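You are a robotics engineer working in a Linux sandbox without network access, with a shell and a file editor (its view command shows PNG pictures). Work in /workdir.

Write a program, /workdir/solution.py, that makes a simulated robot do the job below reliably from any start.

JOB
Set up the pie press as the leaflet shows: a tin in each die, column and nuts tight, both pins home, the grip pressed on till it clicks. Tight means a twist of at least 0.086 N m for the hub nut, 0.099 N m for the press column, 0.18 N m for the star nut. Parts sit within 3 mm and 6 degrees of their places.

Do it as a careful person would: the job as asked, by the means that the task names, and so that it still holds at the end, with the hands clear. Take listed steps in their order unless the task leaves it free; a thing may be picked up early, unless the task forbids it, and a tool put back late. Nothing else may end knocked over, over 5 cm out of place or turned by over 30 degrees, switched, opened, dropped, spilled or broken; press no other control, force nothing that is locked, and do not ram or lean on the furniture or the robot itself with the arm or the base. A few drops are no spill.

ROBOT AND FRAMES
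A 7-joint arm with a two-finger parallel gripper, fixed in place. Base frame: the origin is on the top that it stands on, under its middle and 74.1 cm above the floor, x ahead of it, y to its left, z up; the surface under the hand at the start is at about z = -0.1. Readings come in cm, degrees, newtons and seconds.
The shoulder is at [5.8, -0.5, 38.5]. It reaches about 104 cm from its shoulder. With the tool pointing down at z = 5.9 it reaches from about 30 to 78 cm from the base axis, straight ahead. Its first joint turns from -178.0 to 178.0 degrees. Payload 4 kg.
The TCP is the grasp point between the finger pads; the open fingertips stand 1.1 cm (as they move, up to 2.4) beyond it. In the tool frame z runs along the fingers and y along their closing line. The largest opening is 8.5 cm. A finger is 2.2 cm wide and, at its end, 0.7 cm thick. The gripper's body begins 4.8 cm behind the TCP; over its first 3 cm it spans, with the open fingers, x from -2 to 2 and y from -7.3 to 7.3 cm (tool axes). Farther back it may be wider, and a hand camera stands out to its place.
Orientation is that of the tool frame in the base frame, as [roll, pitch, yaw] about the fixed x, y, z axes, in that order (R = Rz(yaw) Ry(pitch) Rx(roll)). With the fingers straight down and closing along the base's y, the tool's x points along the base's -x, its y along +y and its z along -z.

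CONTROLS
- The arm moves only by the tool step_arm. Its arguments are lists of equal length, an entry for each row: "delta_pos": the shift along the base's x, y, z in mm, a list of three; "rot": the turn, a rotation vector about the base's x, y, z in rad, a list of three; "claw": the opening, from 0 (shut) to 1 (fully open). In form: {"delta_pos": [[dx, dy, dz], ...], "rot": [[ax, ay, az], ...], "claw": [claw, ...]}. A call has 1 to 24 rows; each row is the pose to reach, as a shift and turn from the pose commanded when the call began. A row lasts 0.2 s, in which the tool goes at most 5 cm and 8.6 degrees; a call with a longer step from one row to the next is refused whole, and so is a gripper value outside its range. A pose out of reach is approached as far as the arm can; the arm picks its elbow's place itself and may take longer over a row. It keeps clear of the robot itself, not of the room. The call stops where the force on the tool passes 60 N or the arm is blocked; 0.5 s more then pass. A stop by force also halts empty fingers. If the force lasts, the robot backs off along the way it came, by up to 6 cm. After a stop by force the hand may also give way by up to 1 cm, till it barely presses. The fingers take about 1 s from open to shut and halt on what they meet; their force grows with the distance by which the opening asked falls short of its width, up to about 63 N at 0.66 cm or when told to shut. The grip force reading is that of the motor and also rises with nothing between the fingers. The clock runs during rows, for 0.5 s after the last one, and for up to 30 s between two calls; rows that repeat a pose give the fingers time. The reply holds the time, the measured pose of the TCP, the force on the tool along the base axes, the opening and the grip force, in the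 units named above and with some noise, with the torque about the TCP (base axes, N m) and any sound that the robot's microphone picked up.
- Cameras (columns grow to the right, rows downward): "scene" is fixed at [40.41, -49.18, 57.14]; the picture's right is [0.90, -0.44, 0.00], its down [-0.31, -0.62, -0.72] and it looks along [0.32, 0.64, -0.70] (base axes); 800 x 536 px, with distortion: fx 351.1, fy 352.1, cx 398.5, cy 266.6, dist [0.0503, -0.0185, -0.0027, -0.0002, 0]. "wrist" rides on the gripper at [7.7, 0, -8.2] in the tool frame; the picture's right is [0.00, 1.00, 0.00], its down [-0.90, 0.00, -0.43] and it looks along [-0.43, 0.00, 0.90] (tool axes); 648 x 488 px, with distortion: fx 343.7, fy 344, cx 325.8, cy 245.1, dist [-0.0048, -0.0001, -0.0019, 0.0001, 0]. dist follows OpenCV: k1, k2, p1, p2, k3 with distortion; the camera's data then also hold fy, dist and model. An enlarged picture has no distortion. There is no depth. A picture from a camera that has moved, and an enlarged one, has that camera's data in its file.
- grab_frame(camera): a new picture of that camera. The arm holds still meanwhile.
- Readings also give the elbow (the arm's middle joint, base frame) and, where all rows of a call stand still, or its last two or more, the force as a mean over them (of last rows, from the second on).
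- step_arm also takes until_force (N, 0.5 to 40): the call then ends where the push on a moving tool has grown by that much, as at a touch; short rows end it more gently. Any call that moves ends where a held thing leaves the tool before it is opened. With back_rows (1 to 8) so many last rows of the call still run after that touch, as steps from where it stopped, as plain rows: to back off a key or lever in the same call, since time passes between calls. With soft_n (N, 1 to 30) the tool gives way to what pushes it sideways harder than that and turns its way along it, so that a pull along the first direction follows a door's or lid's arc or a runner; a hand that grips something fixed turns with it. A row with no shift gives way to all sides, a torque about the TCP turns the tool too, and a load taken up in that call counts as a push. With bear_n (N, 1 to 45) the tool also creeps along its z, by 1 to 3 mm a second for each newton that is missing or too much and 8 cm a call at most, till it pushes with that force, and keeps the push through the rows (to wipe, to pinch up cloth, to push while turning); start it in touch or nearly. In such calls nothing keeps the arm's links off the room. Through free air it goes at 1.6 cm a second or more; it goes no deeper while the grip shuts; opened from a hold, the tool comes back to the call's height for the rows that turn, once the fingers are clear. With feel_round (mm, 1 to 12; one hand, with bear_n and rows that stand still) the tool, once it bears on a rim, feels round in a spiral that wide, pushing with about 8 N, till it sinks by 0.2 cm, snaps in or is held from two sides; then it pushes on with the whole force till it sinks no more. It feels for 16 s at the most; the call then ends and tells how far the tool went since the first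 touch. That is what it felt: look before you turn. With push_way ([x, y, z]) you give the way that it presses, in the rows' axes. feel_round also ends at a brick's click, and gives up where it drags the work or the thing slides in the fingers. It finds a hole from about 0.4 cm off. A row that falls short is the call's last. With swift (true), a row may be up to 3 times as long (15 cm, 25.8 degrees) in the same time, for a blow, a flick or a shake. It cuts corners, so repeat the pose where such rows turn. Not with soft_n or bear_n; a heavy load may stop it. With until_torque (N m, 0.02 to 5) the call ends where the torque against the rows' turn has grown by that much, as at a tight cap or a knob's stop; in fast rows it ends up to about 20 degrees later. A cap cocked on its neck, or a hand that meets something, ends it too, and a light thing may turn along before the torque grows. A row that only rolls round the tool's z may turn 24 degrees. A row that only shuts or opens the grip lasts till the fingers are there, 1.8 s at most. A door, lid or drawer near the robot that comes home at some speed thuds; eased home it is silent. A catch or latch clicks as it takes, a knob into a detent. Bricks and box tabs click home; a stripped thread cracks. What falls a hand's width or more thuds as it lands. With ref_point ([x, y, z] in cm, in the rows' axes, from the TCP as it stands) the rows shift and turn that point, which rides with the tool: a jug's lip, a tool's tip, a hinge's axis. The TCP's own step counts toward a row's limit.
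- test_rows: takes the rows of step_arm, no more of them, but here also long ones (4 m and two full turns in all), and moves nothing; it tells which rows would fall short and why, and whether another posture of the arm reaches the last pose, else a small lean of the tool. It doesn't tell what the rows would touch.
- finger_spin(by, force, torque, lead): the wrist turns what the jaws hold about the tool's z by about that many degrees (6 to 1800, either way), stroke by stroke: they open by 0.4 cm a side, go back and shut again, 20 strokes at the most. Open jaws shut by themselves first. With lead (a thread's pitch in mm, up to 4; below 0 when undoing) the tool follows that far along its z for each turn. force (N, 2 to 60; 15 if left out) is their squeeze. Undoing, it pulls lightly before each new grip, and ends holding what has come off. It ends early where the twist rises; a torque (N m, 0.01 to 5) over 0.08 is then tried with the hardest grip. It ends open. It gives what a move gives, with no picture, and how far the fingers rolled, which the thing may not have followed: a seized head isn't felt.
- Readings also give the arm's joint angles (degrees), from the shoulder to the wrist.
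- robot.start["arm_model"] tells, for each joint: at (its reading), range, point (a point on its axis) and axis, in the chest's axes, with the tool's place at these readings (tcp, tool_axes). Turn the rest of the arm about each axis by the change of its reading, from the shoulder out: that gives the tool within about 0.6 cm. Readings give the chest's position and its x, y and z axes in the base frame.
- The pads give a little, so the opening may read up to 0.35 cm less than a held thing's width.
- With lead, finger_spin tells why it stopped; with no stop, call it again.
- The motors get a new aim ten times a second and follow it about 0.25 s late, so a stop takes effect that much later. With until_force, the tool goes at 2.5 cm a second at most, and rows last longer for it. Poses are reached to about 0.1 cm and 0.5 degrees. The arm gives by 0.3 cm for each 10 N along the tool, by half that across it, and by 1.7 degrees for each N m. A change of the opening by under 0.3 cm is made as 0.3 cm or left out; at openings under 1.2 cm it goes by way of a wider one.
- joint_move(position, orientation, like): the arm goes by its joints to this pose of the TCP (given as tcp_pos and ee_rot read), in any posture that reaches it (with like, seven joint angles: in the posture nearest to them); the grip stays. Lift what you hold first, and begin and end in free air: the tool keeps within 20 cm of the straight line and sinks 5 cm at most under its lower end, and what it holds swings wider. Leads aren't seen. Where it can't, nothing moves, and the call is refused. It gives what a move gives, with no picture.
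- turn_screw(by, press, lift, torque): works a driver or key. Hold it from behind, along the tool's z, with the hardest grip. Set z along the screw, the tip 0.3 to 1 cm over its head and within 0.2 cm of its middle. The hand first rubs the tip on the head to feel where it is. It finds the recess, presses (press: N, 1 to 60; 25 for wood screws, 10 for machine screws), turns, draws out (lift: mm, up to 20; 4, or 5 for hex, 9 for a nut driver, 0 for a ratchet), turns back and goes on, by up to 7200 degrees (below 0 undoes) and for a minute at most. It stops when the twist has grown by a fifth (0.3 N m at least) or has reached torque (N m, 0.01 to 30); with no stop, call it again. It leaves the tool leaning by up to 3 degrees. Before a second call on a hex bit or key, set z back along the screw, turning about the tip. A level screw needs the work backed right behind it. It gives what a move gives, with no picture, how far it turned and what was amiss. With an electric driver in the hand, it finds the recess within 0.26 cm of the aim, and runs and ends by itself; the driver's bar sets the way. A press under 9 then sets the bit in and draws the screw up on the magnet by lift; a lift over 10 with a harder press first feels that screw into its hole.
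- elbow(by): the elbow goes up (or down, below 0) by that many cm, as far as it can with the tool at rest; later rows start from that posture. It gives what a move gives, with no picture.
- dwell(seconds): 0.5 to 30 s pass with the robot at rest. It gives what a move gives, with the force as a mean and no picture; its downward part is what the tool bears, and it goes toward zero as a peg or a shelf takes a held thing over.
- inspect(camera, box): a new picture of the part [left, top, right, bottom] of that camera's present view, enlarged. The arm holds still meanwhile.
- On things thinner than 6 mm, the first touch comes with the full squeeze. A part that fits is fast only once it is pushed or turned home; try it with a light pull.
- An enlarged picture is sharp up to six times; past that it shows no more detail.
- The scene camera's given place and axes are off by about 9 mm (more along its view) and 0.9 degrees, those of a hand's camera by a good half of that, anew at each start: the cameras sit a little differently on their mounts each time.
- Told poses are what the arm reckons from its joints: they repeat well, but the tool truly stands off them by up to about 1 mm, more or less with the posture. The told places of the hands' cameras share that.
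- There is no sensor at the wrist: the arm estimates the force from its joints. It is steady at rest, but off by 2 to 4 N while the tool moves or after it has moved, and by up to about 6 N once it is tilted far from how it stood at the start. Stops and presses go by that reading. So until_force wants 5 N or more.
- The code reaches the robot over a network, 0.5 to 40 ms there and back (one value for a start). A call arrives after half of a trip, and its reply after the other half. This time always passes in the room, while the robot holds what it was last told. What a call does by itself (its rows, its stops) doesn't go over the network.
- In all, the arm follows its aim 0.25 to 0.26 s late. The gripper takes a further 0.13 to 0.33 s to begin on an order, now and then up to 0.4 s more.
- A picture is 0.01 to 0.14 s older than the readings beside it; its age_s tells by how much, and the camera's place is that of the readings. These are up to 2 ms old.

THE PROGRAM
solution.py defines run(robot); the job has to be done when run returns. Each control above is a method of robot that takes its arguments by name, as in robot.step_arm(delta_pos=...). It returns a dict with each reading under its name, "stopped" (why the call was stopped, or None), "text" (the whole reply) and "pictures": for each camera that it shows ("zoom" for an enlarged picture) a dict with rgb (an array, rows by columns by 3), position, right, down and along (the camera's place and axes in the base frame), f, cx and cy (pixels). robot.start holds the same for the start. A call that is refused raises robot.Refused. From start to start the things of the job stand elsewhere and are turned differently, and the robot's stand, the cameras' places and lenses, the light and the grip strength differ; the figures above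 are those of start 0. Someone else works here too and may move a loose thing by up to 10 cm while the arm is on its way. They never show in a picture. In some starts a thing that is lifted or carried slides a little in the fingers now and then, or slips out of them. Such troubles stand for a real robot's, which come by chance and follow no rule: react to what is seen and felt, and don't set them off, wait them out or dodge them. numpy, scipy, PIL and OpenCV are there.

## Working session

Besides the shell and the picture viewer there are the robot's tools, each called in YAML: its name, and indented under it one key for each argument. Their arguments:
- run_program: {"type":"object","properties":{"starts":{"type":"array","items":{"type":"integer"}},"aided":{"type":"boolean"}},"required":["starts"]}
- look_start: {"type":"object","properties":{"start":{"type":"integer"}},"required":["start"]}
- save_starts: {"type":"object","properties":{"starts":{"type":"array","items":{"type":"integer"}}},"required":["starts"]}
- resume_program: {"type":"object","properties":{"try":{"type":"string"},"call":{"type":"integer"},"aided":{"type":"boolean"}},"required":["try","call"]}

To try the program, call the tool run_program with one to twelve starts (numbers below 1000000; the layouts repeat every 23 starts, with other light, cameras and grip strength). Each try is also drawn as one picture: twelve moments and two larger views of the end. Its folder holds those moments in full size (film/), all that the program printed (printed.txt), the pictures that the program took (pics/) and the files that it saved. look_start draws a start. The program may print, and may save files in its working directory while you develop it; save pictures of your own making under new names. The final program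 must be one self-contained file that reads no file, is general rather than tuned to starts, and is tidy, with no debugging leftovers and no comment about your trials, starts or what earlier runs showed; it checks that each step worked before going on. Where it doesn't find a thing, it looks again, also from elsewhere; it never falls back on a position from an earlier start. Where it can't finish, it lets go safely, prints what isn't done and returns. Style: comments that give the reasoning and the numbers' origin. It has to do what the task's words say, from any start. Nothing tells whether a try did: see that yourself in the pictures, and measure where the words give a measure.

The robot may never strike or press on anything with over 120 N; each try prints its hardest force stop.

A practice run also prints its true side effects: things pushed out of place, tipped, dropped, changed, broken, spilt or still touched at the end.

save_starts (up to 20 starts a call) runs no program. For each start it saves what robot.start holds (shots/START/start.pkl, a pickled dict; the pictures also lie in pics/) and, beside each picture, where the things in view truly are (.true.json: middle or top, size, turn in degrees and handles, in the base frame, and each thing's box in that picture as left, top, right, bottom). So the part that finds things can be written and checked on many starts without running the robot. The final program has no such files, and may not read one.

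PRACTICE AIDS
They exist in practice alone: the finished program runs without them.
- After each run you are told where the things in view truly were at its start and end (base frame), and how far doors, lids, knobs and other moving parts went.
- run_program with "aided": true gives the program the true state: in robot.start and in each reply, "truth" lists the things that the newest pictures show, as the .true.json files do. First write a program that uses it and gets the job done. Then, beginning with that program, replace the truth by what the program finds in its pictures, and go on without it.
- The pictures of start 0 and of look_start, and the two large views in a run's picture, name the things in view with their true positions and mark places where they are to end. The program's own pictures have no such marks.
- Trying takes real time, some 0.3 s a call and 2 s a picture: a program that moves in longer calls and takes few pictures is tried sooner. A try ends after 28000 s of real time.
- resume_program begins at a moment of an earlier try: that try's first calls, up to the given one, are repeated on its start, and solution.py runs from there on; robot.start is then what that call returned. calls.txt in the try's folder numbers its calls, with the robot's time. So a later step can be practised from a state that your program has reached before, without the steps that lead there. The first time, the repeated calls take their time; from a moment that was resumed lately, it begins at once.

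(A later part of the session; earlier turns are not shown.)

View /workdir/start0/pics/000_scene.png

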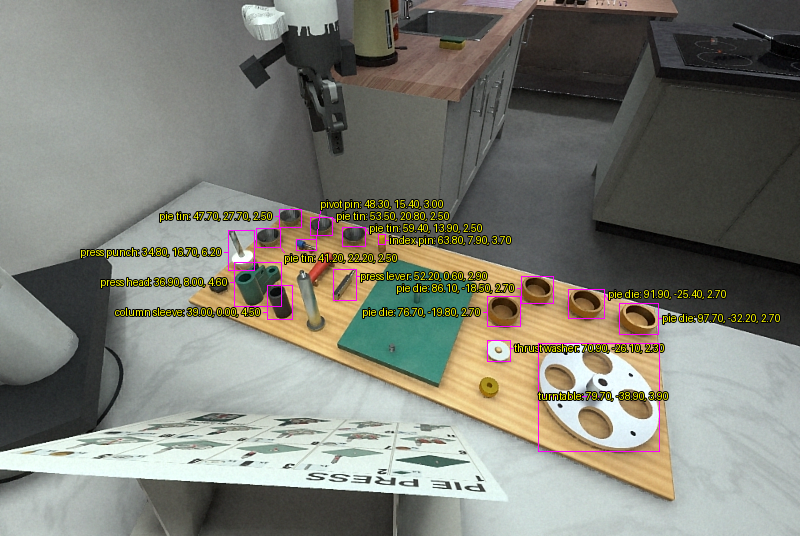

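View /workdir/tmp/leaflet.png

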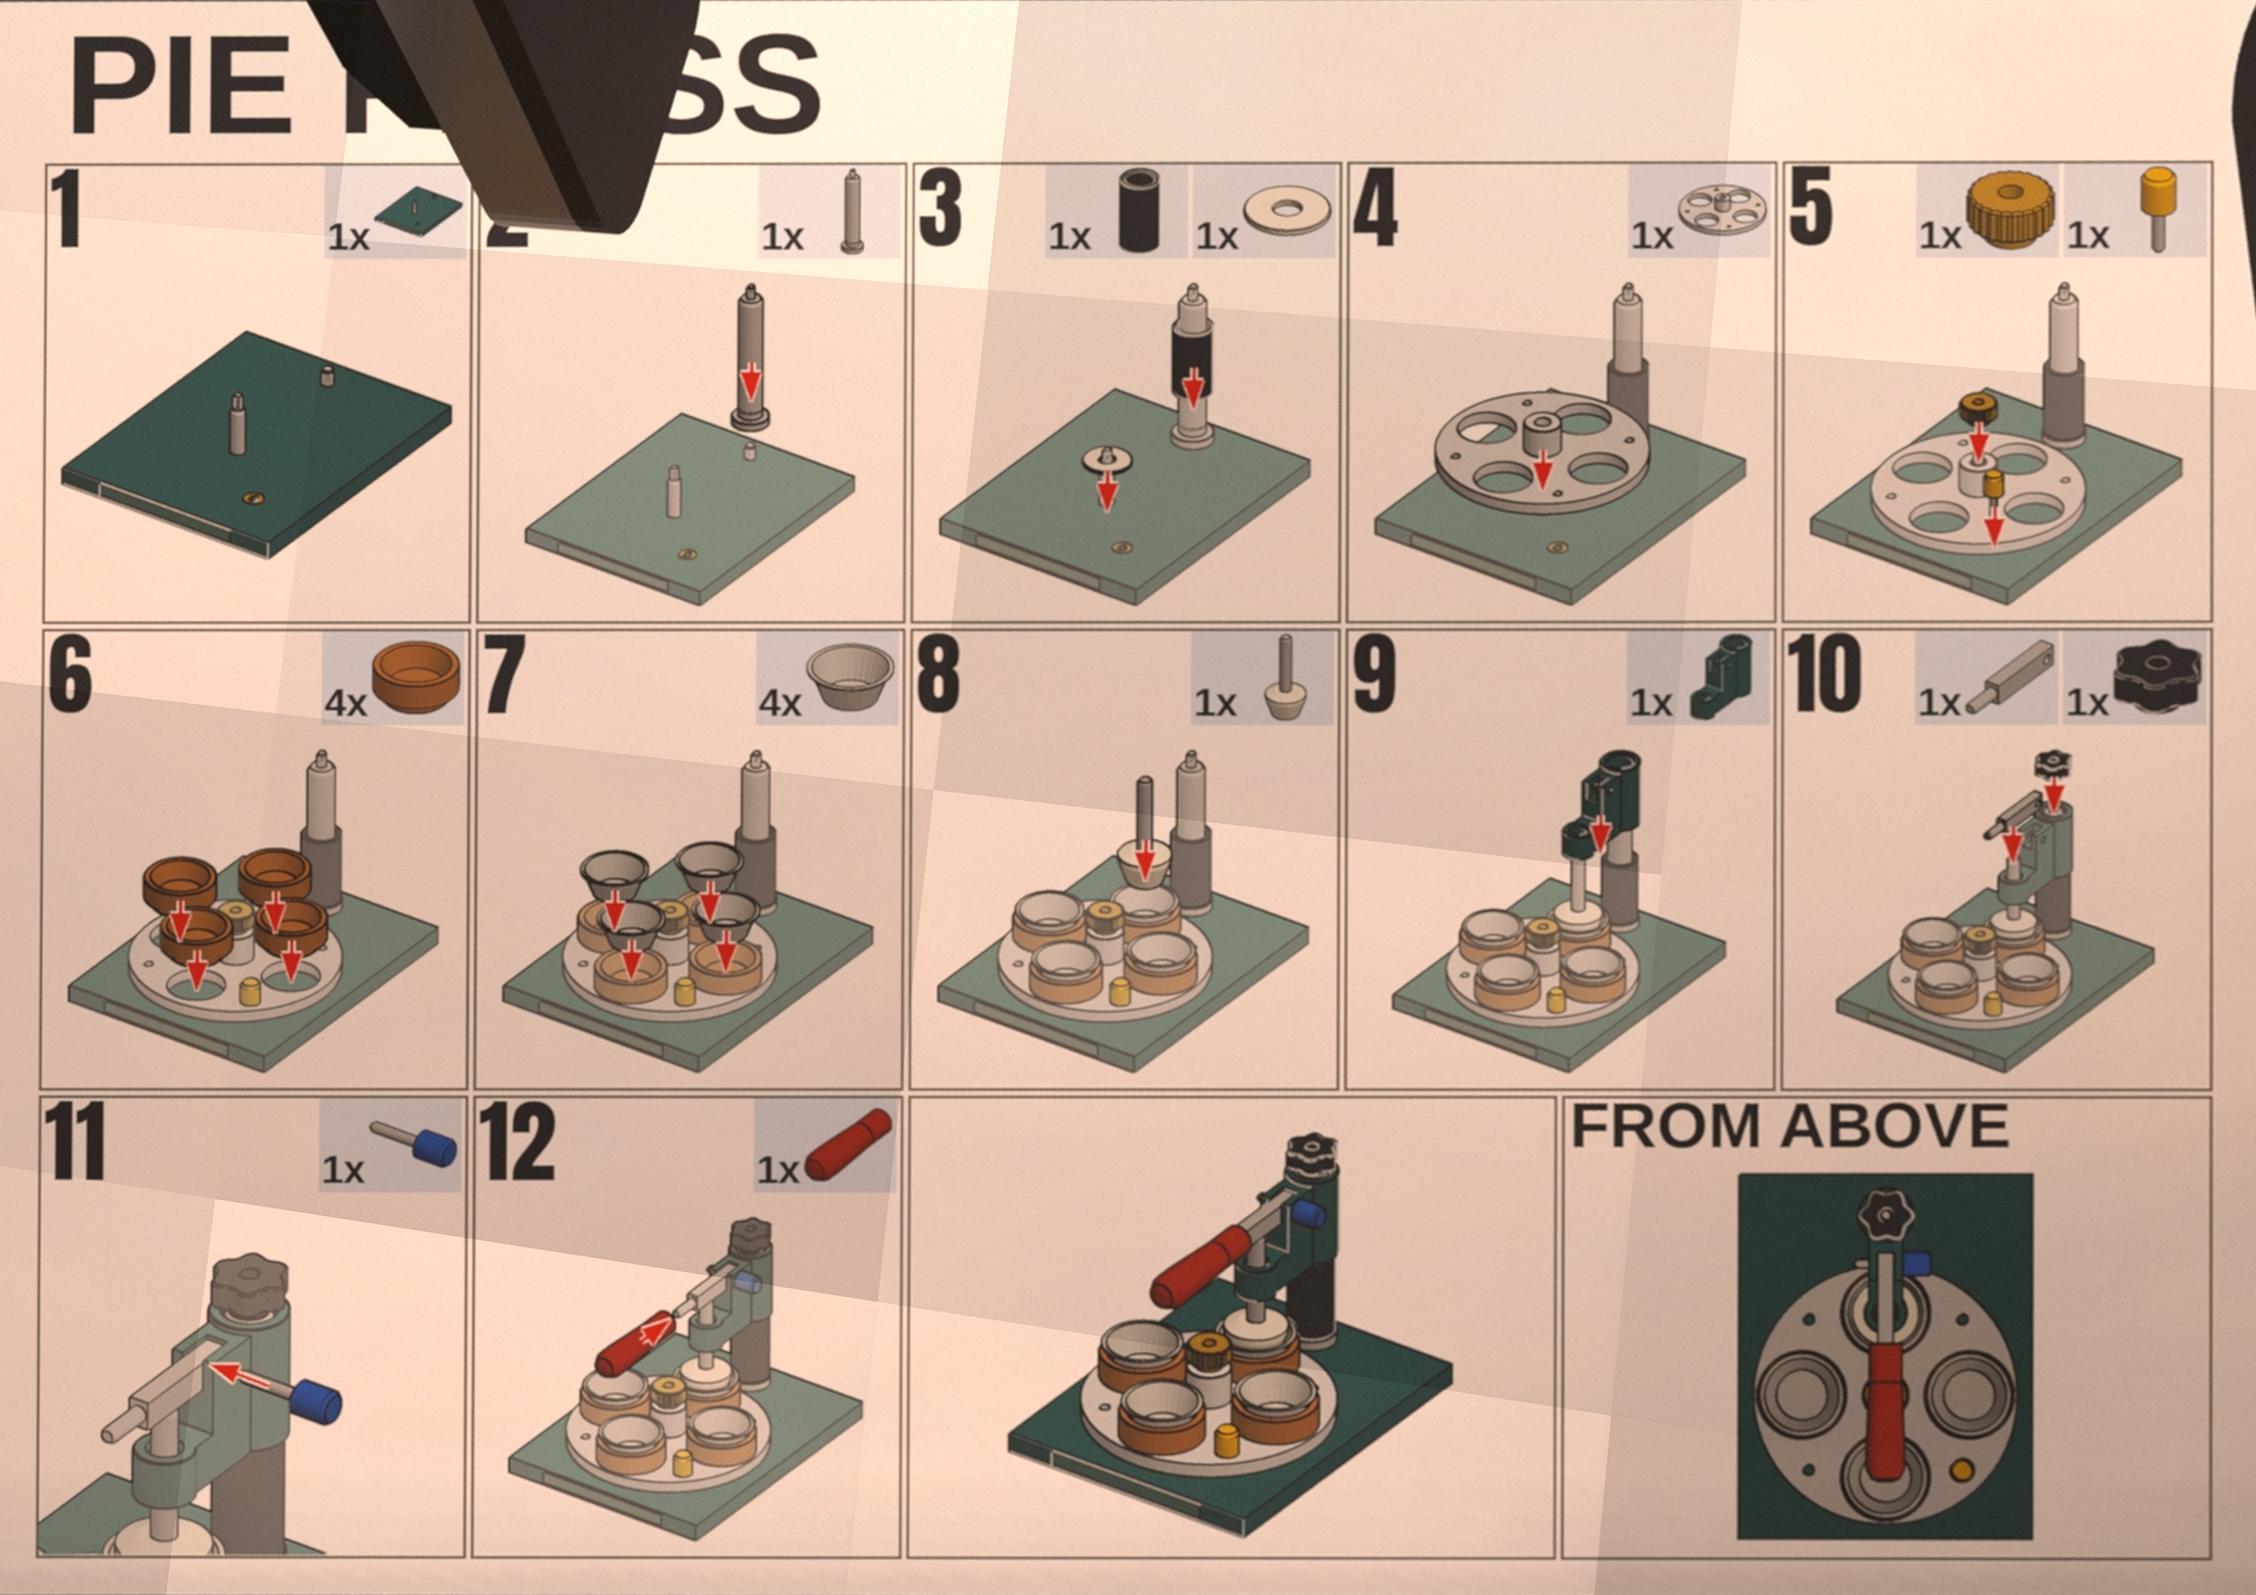

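```bash
cd /workdir && ls runs | tail -30 && cat runs/020_start1/log.txt | cut -c1-230 | head -230
```

```text
005_start5
006_start5
007_start5
008_start0
009_start0
010_start0
010_start1
010_start5
011_start0
011_start1
011_start5
012_start0
013_start0
014_start0
015_start0
016_start0
017_start0
018_start0
019_start0
020_start1
020_start2
020_start4
020_start5
020_start6
020_start7
020_start8
020_start9
021_start2
022_start2
023_start2
  !call 0 start {'arm_model': {'at': [50.02, 33.67, -8.24, 86.95, 5.25, 59.76, 120.45], 'range': [[-175.0, 175.0], [-126.0, 126.0], [-175.0, 175.0], [2.0, 145.0], [-175.0, 175.0], [-117.0, 117.0], [-175.0, 175.0]], 'point': [[6.0,
  !call 3 inspect {'0.99 times; it has an f, cx and cy of its own': ''}
  !call 6 inspect {'1.79 times; it has an f, cx and cy of its own': ''}
[50.54  2.94 27.95] 8.6 [14.7, 16.6, 6.8, 117.0, 12.3, 28.8, 146.7] 0.89
  !call 9 inspect {'1.53 times; it has an f, cx and cy of its own': ''}
[64.47 -0.76 27.85] 5.5 [-1.7, 51.5, 1.0, 50.1, -2.9, 88.3, 167.7] 0.91
  !call 11 elbow {'out of reach, approached as far as the arm can': 'row 1'}
{'t': 14.2, 'force': [0.0, 0.0, -0.4], 'width': 8.53, 'grasp_force': 0.0, 'out of reach, approached as far as the arm can': 'row 1'}
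  !call 13 inspect {'1.52 times; it has an f, cx and cy of its own': ''}
[60.91  0.86 28.11] 10.8 [11.9, 38.9, 20.6, 75.6, -14.1, 67.9, 99.9] 0.91
  !call 16 inspect {'1.43 times; it has an f, cx and cy of its own': ''}
[52.74 -0.7  26.81] 7.0 [25.8, 21.9, 37.4, 116.5, -35.4, 30.8, 40.7] 0.9
  !call 19 inspect {'1.64 times; it has an f, cx and cy of its own': ''}
[67.35  0.61 28.29] 2.5 [7.3, 60.6, 25.9, 32.3, -19.8, 101.8, 11.6] 0.88
[-0.5   0.21 -0.13  0.17  0.06 -0.4  -0.19 -0.48  0.18  0.38  0.02  0.01 -0.03 -0.01 -0.   -0.01 -0.02  0.01  0.01 -0.    0.01 -0.02  0.02 -0.02  0.07]
=== state cal t 23.6
plan column 0.04 [0, 130, 120]
  !call 23 inspect {'3.12 times; it has an f, cx and cy of its own': ''}
 sight column [ 0.05 -0.04  0.    0.    0.    0.  ] 0.76 
 grip 2.19 {'t': 36.7, 'force': [-0.4, -0.6, 0.1], 'width': 2.21, 'grasp_force': 55.8} err [-0.03  0.   -0.    0.2  -0.   -0.23] [5.1, 35.1, 2.1, 121.6, -3.1, 23.5, 91.9]
 lift None [-0.2  0.4 -5.3] 2.21
  !call 29 inspect {'1.78 times; it has an f, cx and cy of its own': ''}
 inhand [-0.05  0.01  0.03 -0.07  0.23 -0.  ] 0.75 2.21 
  !call 30 inspect {'5.71 times; it has an f, cx and cy of its own': ''}
 target [ 0.02  0.02 -0.  ] [0.91, 0.0]
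 offered err [-0.04 -0.   -0.02] [0.05 0.12 0.2 ]
 push gap 0.614 dF [ 1.2 -2.  -1. ] {'stopped': 'stopped in row 4: the force on the tool changed ', 't': 44.0, 'force': [1.5, -0.5, -5.8], 'width': 2.21, 'grasp_force': 56.1}
 spin gap 0.136 {'t': 110.3, 'force': [-1.1, 0.5, 0.1], 'width': 3.33, 'grasp_force': 0.0, 'fingers rolled': 1020.0, 'strokes': 6} [22.5, 53.5, 55.0, 97.3, -51.7, 57.9, -166.9]
 spin gap -0.016 {'stopped': 'the twist at the wrist rose to the torque asked ', 't': 162.7, 'force': [-0.4, -0.3, 0.4], 'width': 3.33, 'grasp_force': 0.1, 'fingers rolled': 399.0, 'strokes': 5} [-2.4, 42.9, 10.7, 96.1, -11.3, 41.
 open {'t': 163.9, 'force': [-0.3, 0.0, 0.4], 'width': 2.81, 'grasp_force': 0.0}
  !call 37 inspect {'3.05 times; it has an f, cx and cy of its own': ''}
 check column [  0.04  11.78   0.08  -0.13  -0.02 -10.51] 0.72 
 real 218
=== state column t 166.3
plan sleeve 3.46 [0, 140, 140]
  !call 42 inspect {'3.24 times; it has an f, cx and cy of its own': ''}
 sight sleeve [ 0.09 -0.08  0.    0.    0.    2.52] 0.79 truth d=[-0.08  0.03 -0.12] tilt 0 yaw 142.0
 grip 3.15 {'t': 178.9, 'force': [-0.2, -0.2, 0.5], 'width': 3.04, 'grasp_force': 34.6} err [ 0.04 -0.01  0.01  0.1  -0.1  -0.21] [6.1, 41.5, -9.3, 131.8, 40.9, 9.5, 51.2]
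 lift None [-0.7  1.  -0.3] 3.04
  !call 48 inspect {'2.78 times; it has an f, cx and cy of its own': ''}
 inhand [-0.07 -0.01  0.09 -0.01 -0.26  0.  ] 0.68 3.04 truth d=[ 0.02 -0.02  0.04] tilt 0 yaw 139.0
  !call 49 inspect {'4.68 times; it has an f, cx and cy of its own': ''}
 target [0.   0.04 0.  ] [0.9]
 offered err [ 0.02 -0.    0.03] [ 0.09 -0.19  0.12]
 push gap -0.027 dF [-0.3  1.1 -0.2] {'t': 193.3, 'force': [-0.3, 0.7, 0.3], 'width': 3.04, 'grasp_force': 34.4}
 open {'t': 194.9, 'force': [-0.2, 0.9, 0.6], 'width': 3.77, 'grasp_force': 0.1}
  !call 55 inspect {'4.09 times; it has an f, cx and cy of its own': ''}
  !moved 55 column sleeve [ 0.03 11.8   3.83] 0 138.0
 check sleeve [ 0.04 11.76  0.76 -0.15 -0.07 -0.  ] 0.82 truth d=[ 0.    0.04 -0.03] tilt 0 yaw 138.0
 real 41
=== state sleeve t 197.1
plan washer 2.0 [0, 120, 130]
  !call 59 inspect {'3.77 times; it has an f, cx and cy of its own': ''}
 sight washer [0.04 0.01 0.   0.   0.   4.21] 0.88 truth d=[-0.07  0.07 -0.1 ] tilt 0 yaw 142.0
 grip 4.0 {'t': 206.7, 'force': [-0.4, -0.3, 1.0], 'width': 3.93, 'grasp_force': 19.8} err [-0.01 -0.02 -0.06  0.   -0.   -0.13] [-16.8, 76.6, -21.4, 43.4, 23.4, 62.9, 86.9]
 lift None [ 0.2  0.  -0.6] 3.93
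  !call 65 inspect {'3.67 times; it has an f, cx and cy of its own': ''}
 inhand [-0.04 -0.01 -0.02 -0.1  -0.08 -0.  ] 0.86 3.93 truth d=[-0.06 -0.   -0.12] tilt 0 yaw 148.0
  !call 66 inspect {'3.50 times; it has an f, cx and cy of its own': ''}
 target [-0.02 -0.01  0.01] [0.0, 0.83]
 offered err [-0.    0.03 -0.01] [ 0.12  0.   -0.09]
 push gap 0.014 dF [-0.4 -0.1  0.3] {'t': 215.9, 'force': [-0.3, -0.4, 0.1], 'width': 3.93, 'grasp_force': 19.9}
 open {'t': 217.1, 'force': [-0.9, 0.4, 0.1], 'width': 4.63, 'grasp_force': 0.0}
  !call 71 inspect {'4.36 times; it has an f, cx and cy of its own': ''}
  !moved 71 thrust washer [-0.01 -0.02  0.13] 0 147.0
 check washer [ 0.03 -0.03 -0.04  0.01  0.09 10.  ] 0.92 truth d=[-0.05  0.01 -0.01] tilt 0 yaw 147.0
 real 28
=== state washer t 219.3
plan turntable 4.14 [-20, 30, 120]
  !call 75 inspect {'1.32 times; it has an f, cx and cy of its own': ''}
 sight turntable [ 0.01  0.08  0.    0.    0.   -0.01] 0.95 truth d=[-0.03  0.   -0.07] tilt 0 yaw 142.0
 grip 2.96 {'t': 239.5, 'force': [-1.1, 1.3, 1.5], 'width': 2.89, 'grasp_force': 50.7} err [-0.02 -0.04 -0.01 -0.09 -0.1  -0.04] [-18.5, 79.7, -4.0, 31.6, 0.6, 49.1, 10.2]
 lift None [-1.1  0.2 -4.6] 2.89
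  !call 82 inspect {'1.16 times; it has an f, cx and cy of its own': ''}
 inhand [-0.12  0.    0.01 -0.06  0.02 -0.11] 0.92 2.89 truth d=[ 0.06  0.03 -0.02] tilt 0 yaw -128.0
  !call 83 inspect {'1.35 times; it has an f, cx and cy of its own': ''}
 target [ 0.07 -0.   -0.  ] [0.86, 0.0]
 offered err [ 0.    0.04 -0.08] [-0.19 -0.07 -0.03]
 push gap -0.01 dF [-1.6 -1.2  2.1] {'stopped': 'stopped in row 14: the force on the tool changed', 't': 254.6, 'force': [-1.3, -0.8, -2.6], 'width': 2.89, 'grasp_force': 51.5}
 open {'t': 255.7, 'force': [0.0, 0.1, 0.8], 'width': 3.56, 'grasp_force': 0.0}
  !call 88 inspect {'1.39 times; it has an f, cx and cy of its own': ''}
  !moved 88 turntable [-0.01 -0.02  2.03] 0 -128.0
 check turntable [-0.02 -0.03  0.34 -0.03  0.19 90.  ] 0.95 truth d=[ 0.01  0.   -0.06] tilt 0 yaw -128.0
 real 51
=== state turntable t 257.9
plan hub nut 0.67 [0, 110, 130]
  !call 92 inspect {'4.29 times; it has an f, cx and cy of its own': ''}
 sight hub nut [0.06 0.   0.   0.   0.   0.42] 0.6 
 grip 2.95 {'t': 267.6, 'force': [-0.3, 0.8, -0.4], 'width': 2.89, 'grasp_force': 44.0} err [ 0.01  0.01 -0.07  0.1   0.1  -0.21] [-21.6, 71.0, -14.1, 55.3, 16.1, 55.4, 80.3]
 lift None [-0.3 -0.5  0.1] 2.89
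  !call 98 inspect {'3.95 times; it has an f, cx and cy of its own': ''}
 inhand [-0.08  0.03  0.08 -0.16  0.39  0.  ] 0.61 2.89 
  !call 99 inspect {'3.70 times; it has an f, cx and cy of its own': ''}
 target [ 0.01  0.02 -0.01] [0.71, 0.61]
 offered err [-0.02  0.02 -0.01] [0.08 0.05 0.02]
 push gap 0.811 dF [-1.3  0.6 -0.5] {'stopped': 'stopped in row 4: the force on the tool changed ', 't': 275.6, 'force': [-0.8, 0.0, 0.0], 'width': 2.89, 'grasp_force': 44.1}
 spin gap 0.38 {'t': 343.1, 'force': [-0.1, 0.4, -0.6], 'width': 4.37, 'grasp_force': 0.1, 'fingers rolled': 1010.0, 'strokes': 6} [24.5, 61.4, 45.1, 82.1, -48.5, 57.4, -165.6]
 spin gap 0.159 {'t': 404.6, 'force': [-0.5, -0.1, -0.3], 'width': 4.37, 'grasp_force': 0.0, 'fingers rolled': 720.0, 'strokes': 5} [24.8, 61.9, 45.4, 81.8, -48.5, 57.6, -166.0]
 spin gap 0.11 {'stopped': 'the twist at the wrist rose to the torque asked ', 't': 457.0, 'force': [0.4, -0.2, -0.6], 'width': 4.29, 'grasp_force': 0.0, 'fingers rolled': 425.0, 'strokes': 5} [5.2, 54.6, 7.2, 81.5, -9.2, 44.6, -2
 open {'t': 457.9, 'force': [0.2, -0.5, -0.5], 'width': 3.56, 'grasp_force': 0.1}
  !call 107 inspect {'4.80 times; it has an f, cx and cy of its own': ''}
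 check hub nut [ 0.01  0.01  3.81 -0.14  0.97 20.96] 0.6 
 real 398
=== state hub t 460.1
plan index pin 0.74 [0, 150, 140]
  !call 112 inspect {'4.93 times; it has an f, cx and cy of its own': ''}
 sight index pin [-0.   -0.04  0.    0.    0.    0.  ] 0.93 truth d=[-0.01  0.09 -0.02] tilt 0 yaw 142.0
 grip 1.6 {'t': 472.9, 'force': [0.3, -0.4, -0.2], 'width': 1.61, 'grasp_force': 39.8} err [ 0.03  0.04 -0.03  0.1  -0.2  -0.03] [7.3, 61.7, -25.1, 78.8, 31.4, 46.5, 69.5]
 lift None [ 0.1 -0.8 -0.5] 1.61
  !call 118 inspect {'4.24 times; it has an f, cx and cy of its own': ''}
 inhand [-0.03  0.05  0.02 -0.1   0.33  0.  ] 0.66 1.61 truth d=[-0.04  0.04 -0.06] tilt 0 yaw 132.0
  !call 119 inspect {'4.22 times; it has an f, cx and cy of its own': ''}
 target [ 0.04  0.01 -0.03] [0.94]
 offered err [ 0.03 -0.02  0.01] [-0.14 -0.13  0.1 ]
 push gap -0.088 dF [-1.7  0.4  3.9] {'t': 480.5, 'force': [-1.9, 0.0, 3.2], 'width': 1.61, 'grasp_force': 38.7}
 open {'t': 481.6, 'force': [0.2, -0.4, 1.3], 'width': 2.24, 'grasp_force': 0.1}
  !call 124 inspect {'5.46 times; it has an f, cx and cy of its own': ''}
  !moved 124 index pin [ 4.86 -4.97  0.93] 0 131.0
 check index pin [  4.93  -5.    -1.08   0.04   0.11 -10.  ] 0.85 truth d=[-0.07  0.04 -0.09] tilt 0 yaw 131.0
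 real 23
=== state index t 483.8
plan die 1 2.15 [10, 140, 100]
  !call 128 inspect {'2.89 times; it has an f, cx and cy of its own': ''}
 sight die 1 [ 0.02  0.02  0.    0.    0.   -2.28] 0.8 truth d=[ 0.03  0.02 -0.07] tilt 0 yaw 142.0
 grip 5.75 {'t': 500.2, 'force': [-0.7, 0.2, 0.9], 'width': 5.77, 'grasp_force': 55.7} err [-0.01  0.03 -0.04  0.03  0.    0.19] [-3.7, 80.7, -19.1, 31.6, 30.9, 69.3, 89.0]
 lift None [-0.7  0.6 -0.7] 5.77
  !call 134 inspect {'2.57 times; it has an f, cx and cy of its own': ''}
 inhand [-0.06  0.05  0.05  0.06  0.07 -0.01] 0.79 5.77 truth d=[-0.06 -0.    0.  ] tilt 0 yaw 104.0
  !call 135 inspect {'3.76 times; it has an f, cx and cy of its own': ''}
 target [-0.06  0.04  0.01] [0.94]
 offered err [-0.04  0.05  0.  ] [ 0.26 -0.08 -0.18]
 push gap -0.127 dF [-0.1 -0.6  2.1] {'t': 509.4, 'force': [-0.9, 0.3, 1.9], 'width': 5.77, 'grasp_force': 55.7}
 open {'t': 510.5, 'force': [0.0, 0.4, -0.9], 'width': 6.37, 'grasp_force': 0.0}
  !call 140 inspect {'3.10 times; it has an f, cx and cy of its own': ''}
  !moved 140 pie die [0.01 5.32 1.73] 0 104.0
 check die 1 [  0.02   5.27   0.39  -0.64  -0.36 -39.99] 0.81 truth d=[-0.01  0.03 -0.01] tilt 0 yaw 104.0
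 real 33
=== state die1 t 512.8
plan die 2 4.45 [20, 200, 180]
  !call 144 inspect {'3.11 times; it has an f, cx and cy of its own': ''}
 sight die 2 [-0.    0.04  0.    0.    0.   -0.26] 0.75 truth d=[ 0.    0.   -0.07] tilt 0 yaw 142.0
 grip 5.75 {'t': 532.4, 'force': [-0.6, 0.7, 0.6], 'width': 5.88, 'grasp_force': 56.4} err [-0.01  0.04  0.01  0.13 -0.1  -0.18] [-6.3, 82.7, -33.7, 34.3, 49.2, 52.4, 142.2]
 lift None [-0.2  1.1 -1. ] 5.88
  !call 150 inspect {'2.77 times; it has an f, cx and cy of its own': ''}
 inhand [-0.17  0.04  0.07  0.05 -0.34 -0.02] 0.73 5.88 truth d=[ 0.04 -0.05 -0.02] tilt 0 yaw 122.0
  !call 151 inspect {'3.63 times; it has an f, cx and cy of its own': ''}
 target [-0.07 -0.   -0.  ] [0.9]
 offered err [ 0.02  0.01 -0.03] [-0.17 -0.3  -0.02]
 push gap -0.161 dF [0.9 0.  2.3] {'t': 540.5, 'force': [0.0, 0.4, 1.8], 'width': 5.88, 'grasp_force': 56.5}
 open {'t': 541.6, 'force': [0.3, 0.5, 1.1], 'width': 6.4, 'grasp_force': 0.1}
  !call 156 inspect {'3.27 times; it has an f, cx and cy of its own': ''}
  !moved 156 pie die [-5.35  0.    1.73] 1 122.0
 check die 2 [ -5.18  -0.02   0.44  -0.39   0.13 -20.  ] 0.78 truth d=[-0.17  0.01 -0.06] tilt 1 yaw 122.0
 real 33
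=== state die2 t 543.8
plan die 3 7.66 [30, 210, 140]
  !call 160 inspect {'3.40 times; it has an f, cx and cy of its own': ''}
 sight die 3 [-0.03  0.04  0.    0.    0.    0.06] 0.7 truth d=[-0.01  0.06 -0.07] tilt 0 yaw 142.0
 grip 5.75 {'t': 557.3, 'force': [-0.2, 0.6, -0.5], 'width': 5.77, 'grasp_force': 56.2} err [ 0.02  0.02 -0.04  0.16 -0.1   0.11] [-10.8, 90.8, -49.9, 22.2, 62.4, 46.4, 160.4]
 lift None [-0.1  0.1 -0.1] 5.77
  !call 167 inspect {'3.00 times; it has an f, cx and cy of its own': ''}
 inhand [-0.04  0.03  0.03 -0.01 -0.21  0.01] 0.79 5.77 truth d=[ 0.09 -0.05  0.03] tilt 0 yaw 72.0
  !call 168 inspect {'3.48 times; it has an f, cx and cy of its own': ''}
 target [-0.11  0.06  0.01] [0.88]
 offered err [ 0.01  0.01 -0.02] [ 0.01 -0.1   0.11]
 push gap -0.116 dF [-0.9 -0.7  4. ] {'t': 568.1, 'force': [-0.8, -0.3, 2.1], 'width': 5.77, 'grasp_force': 55.5}
 open {'t': 569.5, 'force': [0.3, 0.5, -1.3], 'width': 6.37, 'grasp_force': 0.1}
  !call 173 inspect {'3.50 times; it has an f, cx and cy of its own': ''}
  !moved 173 pie die [ 0.11 -5.38  1.73] 0 72.0
 check die 3 [  0.2   -5.48   0.41   0.18  -0.55 -69.97] 0.8 truth d=[-0.08  0.1  -0.03] tilt 0 yaw 72.0
 real 35
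=== state die3 t 571.8
plan die 4 11.65 [-50, 30, 30]
  !call 178 inspect {'3.01 times; it has an f, cx and cy of its own': ''}
 sight die 4 [-0.    0.13  0.    0.    0.   -0.02] 0.84 truth d=[-0.02 -0.06 -0.07] tilt 0 yaw 142.0
 grip 5.75 {'t': 587.0, 'force': [-1.5, 0.8, 0.0], 'width': 5.77, 'grasp_force': 55.9} err [-0.01 -0.02  0.05 -0.04  0.1   0.03] [-12.4, 94.9, -32.8, 21.0, 54.6, 18.7, -23.0]
 lift None [-0.1  1.5 -1.1] 5.77
  !call 185 inspect {'2.24 times; it has an f, cx and cy of its own': ''}
 inhand [ 0.01  0.01  0.02 -0.04  0.41 -0.05] 0.84 5.77 truth d=[ 0.03 -0.01 -0.01] tilt 0 yaw 142.0
  !call 186 inspect {'3.82 times; it has an f, cx and cy of its own': ''}
 target [0.04 0.07 0.  ] [0.67]
 offered err [ 0.01 -0.01  0.05] [ 0.12 -0.03  0.41]
 push gap -0.117 dF [-0.5  0.5  4.3] {'t': 598.0, 'force': [-1.4, 0.8, 3.5], 'width': 5.77, 'grasp_force': 56.3}
 open {'t': 599.6, 'force': [-0.9, 0.5, 0.0], 'width': 6.4, 'grasp_force': 0.1}
  !call 191 inspect {'2.94 times; it has an f, cx and cy of its own': ''}
  !moved 191 pie die [ 5.4  -0.12  1.73] 0 142.0
 check die 4 [ 5.39 -0.12  0.44  0.07 -0.18  0.01] 0.88 truth d=[ 0.01  0.   -0.06] tilt 0 yaw 142.0
 real 40
=== state die4 t 601.8
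plan tin 1 1.64 [0, 150, 130]
  !call 196 inspect {'3.08 times; it has an f, cx and cy of its own': ''}
 sight tin 1 [-0.02 -0.04  0.    0.    0.    3.23] 0.81 truth d=[ 0.05  0.01 -0.  ] tilt 0 yaw 142.0
 grip 5.1 {'t': 614.5, 'force': [0.2, 0.0, 0.5], 'width': 4.99, 'grasp_force': 16.8} err [ 0.02  0.05 -0.05  0.   -0.3   0.09] [7.8, 64.3, -35.9, 86.0, 47.8, 46.0, 52.5]
 lift None [-0.5 -0.7  0.2] 4.99
  !call 202 inspect {'2.99 times; it has an f, cx and cy of its own': ''}
 inhand [ 0.02  0.08 -0.03 -0.05 -0.53  0.  ] 0.84 4.99 truth d=[ 0.05  0.03 -0.07] tilt 0 yaw 119.0
  !call 203 inspect {'3.91 times; it has an f, cx and cy of its own': ''}
 target [-0.06  0.06  0.05] [0.73]
 offered err [ 0.   -0.01  0.02] [ 0.08 -0.15  0.32]
 push gap -0.001 dF [-0.3  0.7  0.2] {'t': 624.2, 'force': [0.0, 0.4, -0.2], 'width': 4.99, 'grasp_force': 16.6}
 open {'t': 625.3, 'force': [0.1, 0.5, -0.7], 'width': 5.67, 'grasp_force': 0.0}
  !call 208 inspect {'3.47 times; it has an f, cx and cy of its own': ''}
  !moved 208 pie tin [0.09 5.38 2.63] 0 119.0
 check tin 1 [  0.08   5.35   1.66   0.09   0.38 -19.94] 0.87 truth d=[-0.    0.03 -0.11] tilt 0 yaw 119.0
 real 27
=== state tin1 t 627.5
plan tin 2 1.08 [0, 160, 150]
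  !call 212 inspect {'3.08 times; it has an f, cx and cy of its own': ''}
 sight tin 2 [-0.03 -0.07  0.    0.    0.   -1.17] 0.84 truth d=[-0.04 -0.   -0.  ] tilt 0 yaw 142.0
 grip 5.1 {'t': 636.7, 'force': [-0.8, 0.1, -0.1], 'width': 5.04, 'grasp_force': 16.4} err [ 0.   -0.    0.02 -0.2   0.2  -0.1 ] [15.8, 62.0, -35.3, 93.3, 50.0, 41.5, 45.1]
 lift None [-0.9  0.5 -0.8] 5.04
  !call 218 inspect {'2.96 times; it has an f, cx and cy of its own': ''}
 inhand [-0.04  0.02  0.03 -0.12 -0.57 -0.  ] 0.8 5.04 truth d=[ 0.05  0.04 -0.03] tilt 0 yaw 133.0
  !call 219 inspect {'3.89 times; it has an f, cx and cy of its own': ''}
 target [ 0.06 -0.1   0.05] [0.72]
 offered err [0.02 0.05 0.04] [-0.33 -0.16  0.03]
 push gap -0.015 dF [0.5 1.1 1.2] {'t': 646.2, 'force': [-0.2, 0.1, 0.5], 'width': 5.04, 'grasp_force': 16.3}
 open {'t': 647.3, 'force': [-0.1, 0.1, 0.7], 'width': 5.77, 'grasp_force': 0.0}
  !call 224 inspect {'3.47 times; it has an f, cx and cy of its own': ''}
  !moved 224 pie tin [-5.49  0.02  2.63] 0 133.0
 check tin 2 [-5.49  0.01  1.64  0.09  0.58 -9.98] 0.86 truth d=[-0.02  0.01 -0.09] tilt 0 yaw 133.0
 real 25
=== state tin2 t 649.8
plan tin 3 0.95 [0, 170, 130]
  !call 228 inspect {'3.08 times; it has an f, cx and cy of its own': ''}
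 sight tin 3 [-0.03 -0.08  0.    0.    0.   -3.17] 0.83 truth d=[ 0.01 -0.04 -0.  ] tilt 0 yaw 142.0
 grip 5.1 {'t': 659.6, 'force': [0.3, -0.3, 0.3], 'width': 5.04, 'grasp_force': 16.6} err [0.03 0.01 0.   0.2  0.   0.1 ] [25.4, 61.3, -35.6, 96.2, 51.8, 40.6, 40.3]
 lift None [0.4 0.2 0. ] 5.04
  !call 234 inspect {'2.98 times; it has an f, cx and cy of its own': ''}
 inhand [-0.    0.02 -0.01 -0.01 -0.41 -0.  ] 0.84 5.04 truth d=[ 0.02 -0.   -0.05] tilt 0 yaw 105.0
```

```bash
cd /workdir && cat runs/020_start1/log.txt | grep -v "times; it has" | cut -c1-250 | sed -n '/state tin4/,$p'; cat runs/020_start1/printed.txt | tail -5; ls runs/020_start1 | grep -v "^[ov][0-9]"
```

```text
=== state tin4 t 694.1
plan punch 0.14 [0, 170, 130]
 sight punch [-0.01 -0.08  0.    0.    0.    0.  ] 0.89 truth d=[ 0.03 -0.02 -0.02] tilt 0 yaw 142.0
 grip 1.2 {'t': 705.0, 'force': [-0.5, 0.3, 0.2], 'width': 1.17, 'grasp_force': 58.2} err [ 0.03 -0.01  0.03 -0.1   0.2   0.27] [22.3, 43.2, -29.8, 129.8, 62.0, 22.4, 26.8]
 lift None [ 0.3  0.5 -3.4] 1.17
 inhand [0.03 0.02 0.   0.12 0.15 0.  ] 0.69 1.17 truth d=[-0.01 -0.05 -0.05] tilt 0 yaw 102.0
 target [-0.02  0.    0.  ] [0.48, 0.81]
 offered err [0.   0.02 0.01] [ 0.16 -0.07 -0.1 ]
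 push gap -0.022 dF [-1.8 -1.1  7. ] {'t': 714.9, 'force': [-0.8, -0.3, 5.0], 'width': 1.17, 'grasp_force': 57.7}
 open {'t': 716.6, 'force': [-0.4, 0.4, 0.8], 'width': 1.77, 'grasp_force': 0.1}
  !moved 272 press punch [-0.05  5.4   6.53] 1 102.0
 check punch [ -0.03   5.35   1.75  -0.67  -0.17 -40.  ] 0.91 truth d=[-0.03  0.   -0.03] tilt 1 yaw 102.0
 real 31
=== state punch t 719.0
plan head 1.31 [0, 90, 90]
 sight head [ 0.03 -0.05  0.    0.    0.   -0.01] 0.77 truth d=[ 0.02  0.02 -0.01] tilt 0 yaw 142.0
 grip 2.18 {'t': 728.9, 'force': [0.0, -0.3, 2.0], 'width': 2.21, 'grasp_force': 57.1} err [ 0.03  0.05  0.04  0.   -0.1   0.25] [26.5, 44.6, -2.1, 133.3, 33.9, 2.7, -10.0]
 lift None [-0.3 -0.8 -2.7] 2.21
 inhand [-0.07  0.06 -0.05  0.21  0.6   0.26] 0.72 2.21 truth d=[-0.01 -0.   -0.12] tilt 0 yaw 142.0
 target [0. 0. 0.] [0.0]
 offered err [ 0.02  0.01 -0.02] [ 0.22 -0.04 -0.27]
 push gap 0.066 dF [-0.5  1.1  0.5] {'stopped': 'stopped in row 21: the force on the tool changed', 't': 741.3, 'force': [-0.8, 1.2, -2.4], 'width': 2.21, 'grasp_force': 57.4}
 open {'t': 742.4, 'force': [-0.7, 0.9, -0.3], 'width': 2.76, 'grasp_force': 0.0}
  !moved 288 press head [ 0.01  8.74 10.13] 0 142.0
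 check head [ 0.01 11.79  6.99  0.24  0.03 -0.23] 0.78 truth d=[ 0.01 -0.02 -0.04] tilt 0 yaw 142.0
 real 40
=== state head t 744.7
plan lever 1.64 [0, 90, 90]
 sight lever [-0.02 -0.07  0.    0.    0.    0.42] 0.73 truth d=[ 0.01  0.07 -0.02] tilt 90 yaw 142.0
 grip 0.96 {'t': 752.6, 'force': [0.1, -0.7, 0.0], 'width': 0.99, 'grasp_force': 57.6} err [ 0.02 -0.01  0.    0.    0.3  -0.21] [3.6, 53.0, -13.6, 107.3, 28.4, 22.9, 14.4]
 lift None [ 0.1  0.8 -1.1] 0.99
 inhand [-0.01  0.05  0.06 -0.33  0.27 -1.23] 0.79 0.99 truth d=[-0.    0.02 -0.06] tilt 90 yaw 142.0
 offered err [ 0.02  0.06 -0.02] [ 0.18 -0.06 -0.12]
 push gap 1.472 dF [ 0.1  0.7 -0.5] {'stopped': 'stopped in row 4: the force on the tool changed ', 't': 761.8, 'force': [0.1, 0.6, -1.1], 'width': 0.99, 'grasp_force': 57.8}
0 [-0.02 -0.35  1.47 -0.18 -0.06 -0.12]
 push gap 1.538 dF [0.6 0.7 2. ] {'stopped': 'stopped in row 4: the force on the tool changed ', 't': 764.4, 'force': [0.5, 0.7, -0.1], 'width': 0.99, 'grasp_force': 57.9}
0.05 [ 0.07 -0.3   1.54  0.33  0.03 -0.12]
 push gap -0.087 dF [-1.   1.   3.6] {'t': 767.4, 'force': [-1.2, 0.4, 3.0], 'width': 0.99, 'grasp_force': 57.8}
-0.05 [-0.09 -0.24 -0.09  0.03  0.03 -0.12]
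 push gap -0.068 dF [-1.2 -0.9 -0.6] {'t': 768.9, 'force': [-0.4, 0.4, -0.4], 'width': 0.99, 'grasp_force': 57.8}
 open {'t': 770.3, 'force': [-0.5, 0.0, -0.4], 'width': 1.61, 'grasp_force': 0.1}
  !moved 310 press lever [-0.08  5.12 12.03] 91 141.0
 check lever [-0.05  8.55 12.14 -0.09  0.74 -0.88] 0.78 truth d=[ 0.02  0.01 -0.12] tilt 91 yaw 141.0
 real 39
=== state lever t 772.5
plan star nut 3.47 [0, 180, 120]
 sight star nut [ 0.05 -0.07  0.    0.    0.   -0.03] 0.77 
 grip 3.2 {'t': 783.2, 'force': [-0.3, -0.4, 0.0], 'width': 3.35, 'grasp_force': 57.1} err [-0.04 -0.   -0.01  0.1  -0.   -0.16] [57.0, 52.7, 20.5, 144.0, 48.7, -21.8, 51.4]
 lift None [-0.8  0.2 -0.3] 3.35
 inhand [-0.04  0.03  0.03 -0.23 -0.07  0.07] 0.71 3.35 
 target [0.02 0.04 0.06] [0.63, 0.63]
 offered err [-0.01 -0.02 -0.01] [ 0.12 -0.15  0.11]
 push gap 0.695 dF [ 0.4 -1.1  1.2] {'stopped': 'stopped in row 4: the force on the tool changed ', 't': 792.7, 'force': [0.0, -0.6, 1.5], 'width': 3.35, 'grasp_force': 56.6}
 spin gap 0.375 {'t': 862.0, 'force': [-0.9, 0.4, 0.4], 'width': 4.99, 'grasp_force': 0.0, 'fingers rolled': 1020.0, 'strokes': 6} [22.8, 49.0, 55.2, 94.7, -44.8, 61.4, -171.1]
 spin gap 0.196 {'t': 924.2, 'force': [-0.4, 0.3, -0.1], 'width': 4.99, 'grasp_force': 0.0, 'fingers rolled': 720.0, 'strokes': 5} [22.9, 48.9, 55.1, 95.5, -45.4, 60.4, -170.4]
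 spin gap 0.046 {'stopped': 'the twist at the wrist rose to the torque asked ', 't': 978.0, 'force': [-0.2, 0.0, 0.3], 'width': 4.99, 'grasp_force': 0.1, 'fingers rolled': 424.0, 'strokes': 5} [-1.5, 38.5, 11.4, 95.6, -9.3, 45.6, -28.6]
 open {'t': 979.1, 'force': [-0.1, -0.2, 0.3], 'width': 3.8, 'grasp_force': 0.0}
 check star nut [  0.02  11.8   13.46  -0.21  -0.04 -59.44] 0.71 
 real 505
=== state star t 981.5
plan pivot pin 4.18 [-90, 180, 200]
 sight pivot pin [ 0.   -0.07  0.06 -2.53  0.    0.  ] 0.94 truth d=[-0.04  0.02 -0.12] tilt 90 yaw 53.0
 grip 1.6 {'t': 995.2, 'force': [-1.3, 0.4, 3.2], 'width': 1.51, 'grasp_force': 35.1} err [-0.04 -0.02 -0.07 -0.1  -0.1  -0.01] [20.1, 54.6, -23.8, 109.8, 48.6, 26.2, 64.6]
 lift None [ 0.3 -0.5 -0.7] 1.51
 inhand [-0.02  0.01  0.04  0.   -0.14  0.29] 0.85 1.51 truth d=[-0.1   0.03 -0.01] tilt 90 yaw -123.0
 offered err [-0.04 -0.07  0.  ] [-0.08 -0.33 -0.21]
 push gap -0.013 dF [-4.7  0.9  4. ] {'t': 1004.4, 'force': [-6.0, 2.4, 3.5], 'width': 1.51, 'grasp_force': 34.6}
 push gap -0.112 dF [-7.5  5.2  1.4] {'t': 1005.3, 'force': [-13.5, 7.6, 4.9], 'width': 1.56, 'grasp_force': 35.0}
 open {'t': 1007.6, 'force': [-0.5, 0.3, 0.2], 'width': 2.21, 'grasp_force': 0.1}
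  !moved 347 pivot pin [ 0.33  8.49 12.13] 93 -121.0
 check pivot pin [-2.11  8.57 12.31 17.8  90.9  14.15] 0.93 truth d=[-0.05  0.   -0.08] tilt 93 yaw -121.0
 real 50
=== state pin t 1009.8
plan grip 0.57 [-90, 90, 90]
 sight grip [-0.02  0.    0.07  0.    0.08  0.  ] 0.79 
 grip 2.3 {'t': 1021.2, 'force': [-0.3, 0.0, -0.3], 'width': 2.31, 'grasp_force': 44.2} err [-0.01 -0.   -0.04 -0.1   0.   -0.05] [17.5, 51.4, -6.4, 112.4, 17.4, 17.0, 14.0]
 lift None [ 0.1 -0.1  0.2] 2.31
 inhand [-0.12  0.03  0.    0.    0.32 -0.  ] 0.74 2.31 
 offered err [ 0.06 -0.02 -0.04] [ 0.21 -0.25  0.17]
 push gap 2.282 dF [ 1.3  2.5 -1.5] {'stopped': 'stopped in row 5: the force on the tool changed ', 't': 1029.2, 'force': [0.9, 2.5, -1.2], 'width': 2.31, 'grasp_force': 43.4}
 push gap 0.459 dF [13.5 14.1  1. ] {'t': 1031.5, 'force': [14.4, 16.6, -0.2], 'width': 2.31, 'grasp_force': 43.1}
 open {'t': 1033.8, 'force': [0.3, -0.5, -0.5], 'width': 2.91, 'grasp_force': 0.1}
  !moved 364 thrust washer [-0.    1.76  0.13] 0 146.0
  !moved 364 turntable [-0.    1.76  2.03] 1 -128.0
  !moved 364 index pin [ 4.95 -3.13  1.03] 1 131.0
  !moved 364 pie die [5.34 1.74 1.73] 1 143.0
  !moved 364 pie tin [ 0.1  -3.74  2.73] 1 111.0
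  !moved 364 pie die [-0.02 -3.58  1.83] 1 71.0
  !moved 364 pie tin [-5.48  1.8   2.63] 1 134.0
  !moved 364 pie die [-5.4   1.86  1.73] 1 122.0
  !moved 364 pie tin [-0.04  7.18  2.63] 1 119.0
  !moved 364 pie die [0.02 7.1  1.63] 1 104.0
  !moved 364 pie tin [5.42 1.8  2.63] 1 143.0
  !moved 364 column sleeve [ 0.04 13.58  3.83] 0 137.0
  !moved 364 press punch [-0.1   7.26  6.53] 1 102.0
  !moved 364 press head [ 0.02 10.52 10.13] 1 140.0
  !moved 364 press lever [-0.14  6.98 12.03] 91 139.0
  !moved 364 pivot pin [ 0.42 10.33 12.13] 93 -122.0
 check grip [-0.23  2.9  12.13 89.49  0.43 -0.73] 0.24 
 real 51
=== state grip t 1036.0
calls.txt
film
film.png
log.txt
pics
printed.txt
solution.py
state_cal.pkl
state_column.pkl
state_die1.pkl
state_die2.pkl
state_die3.pkl
state_die4.pkl
state_grip.pkl
state_head.pkl
state_hub.pkl
state_index.pkl
state_lever.pkl
state_pin.pkl
state_punch.pkl
state_sleeve.pkl
state_star.pkl
state_tin1.pkl
state_tin2.pkl
state_tin3.pkl
state_tin4.pkl
state_turntable.pkl
state_washer.pkl
z0.png
z1.png
```

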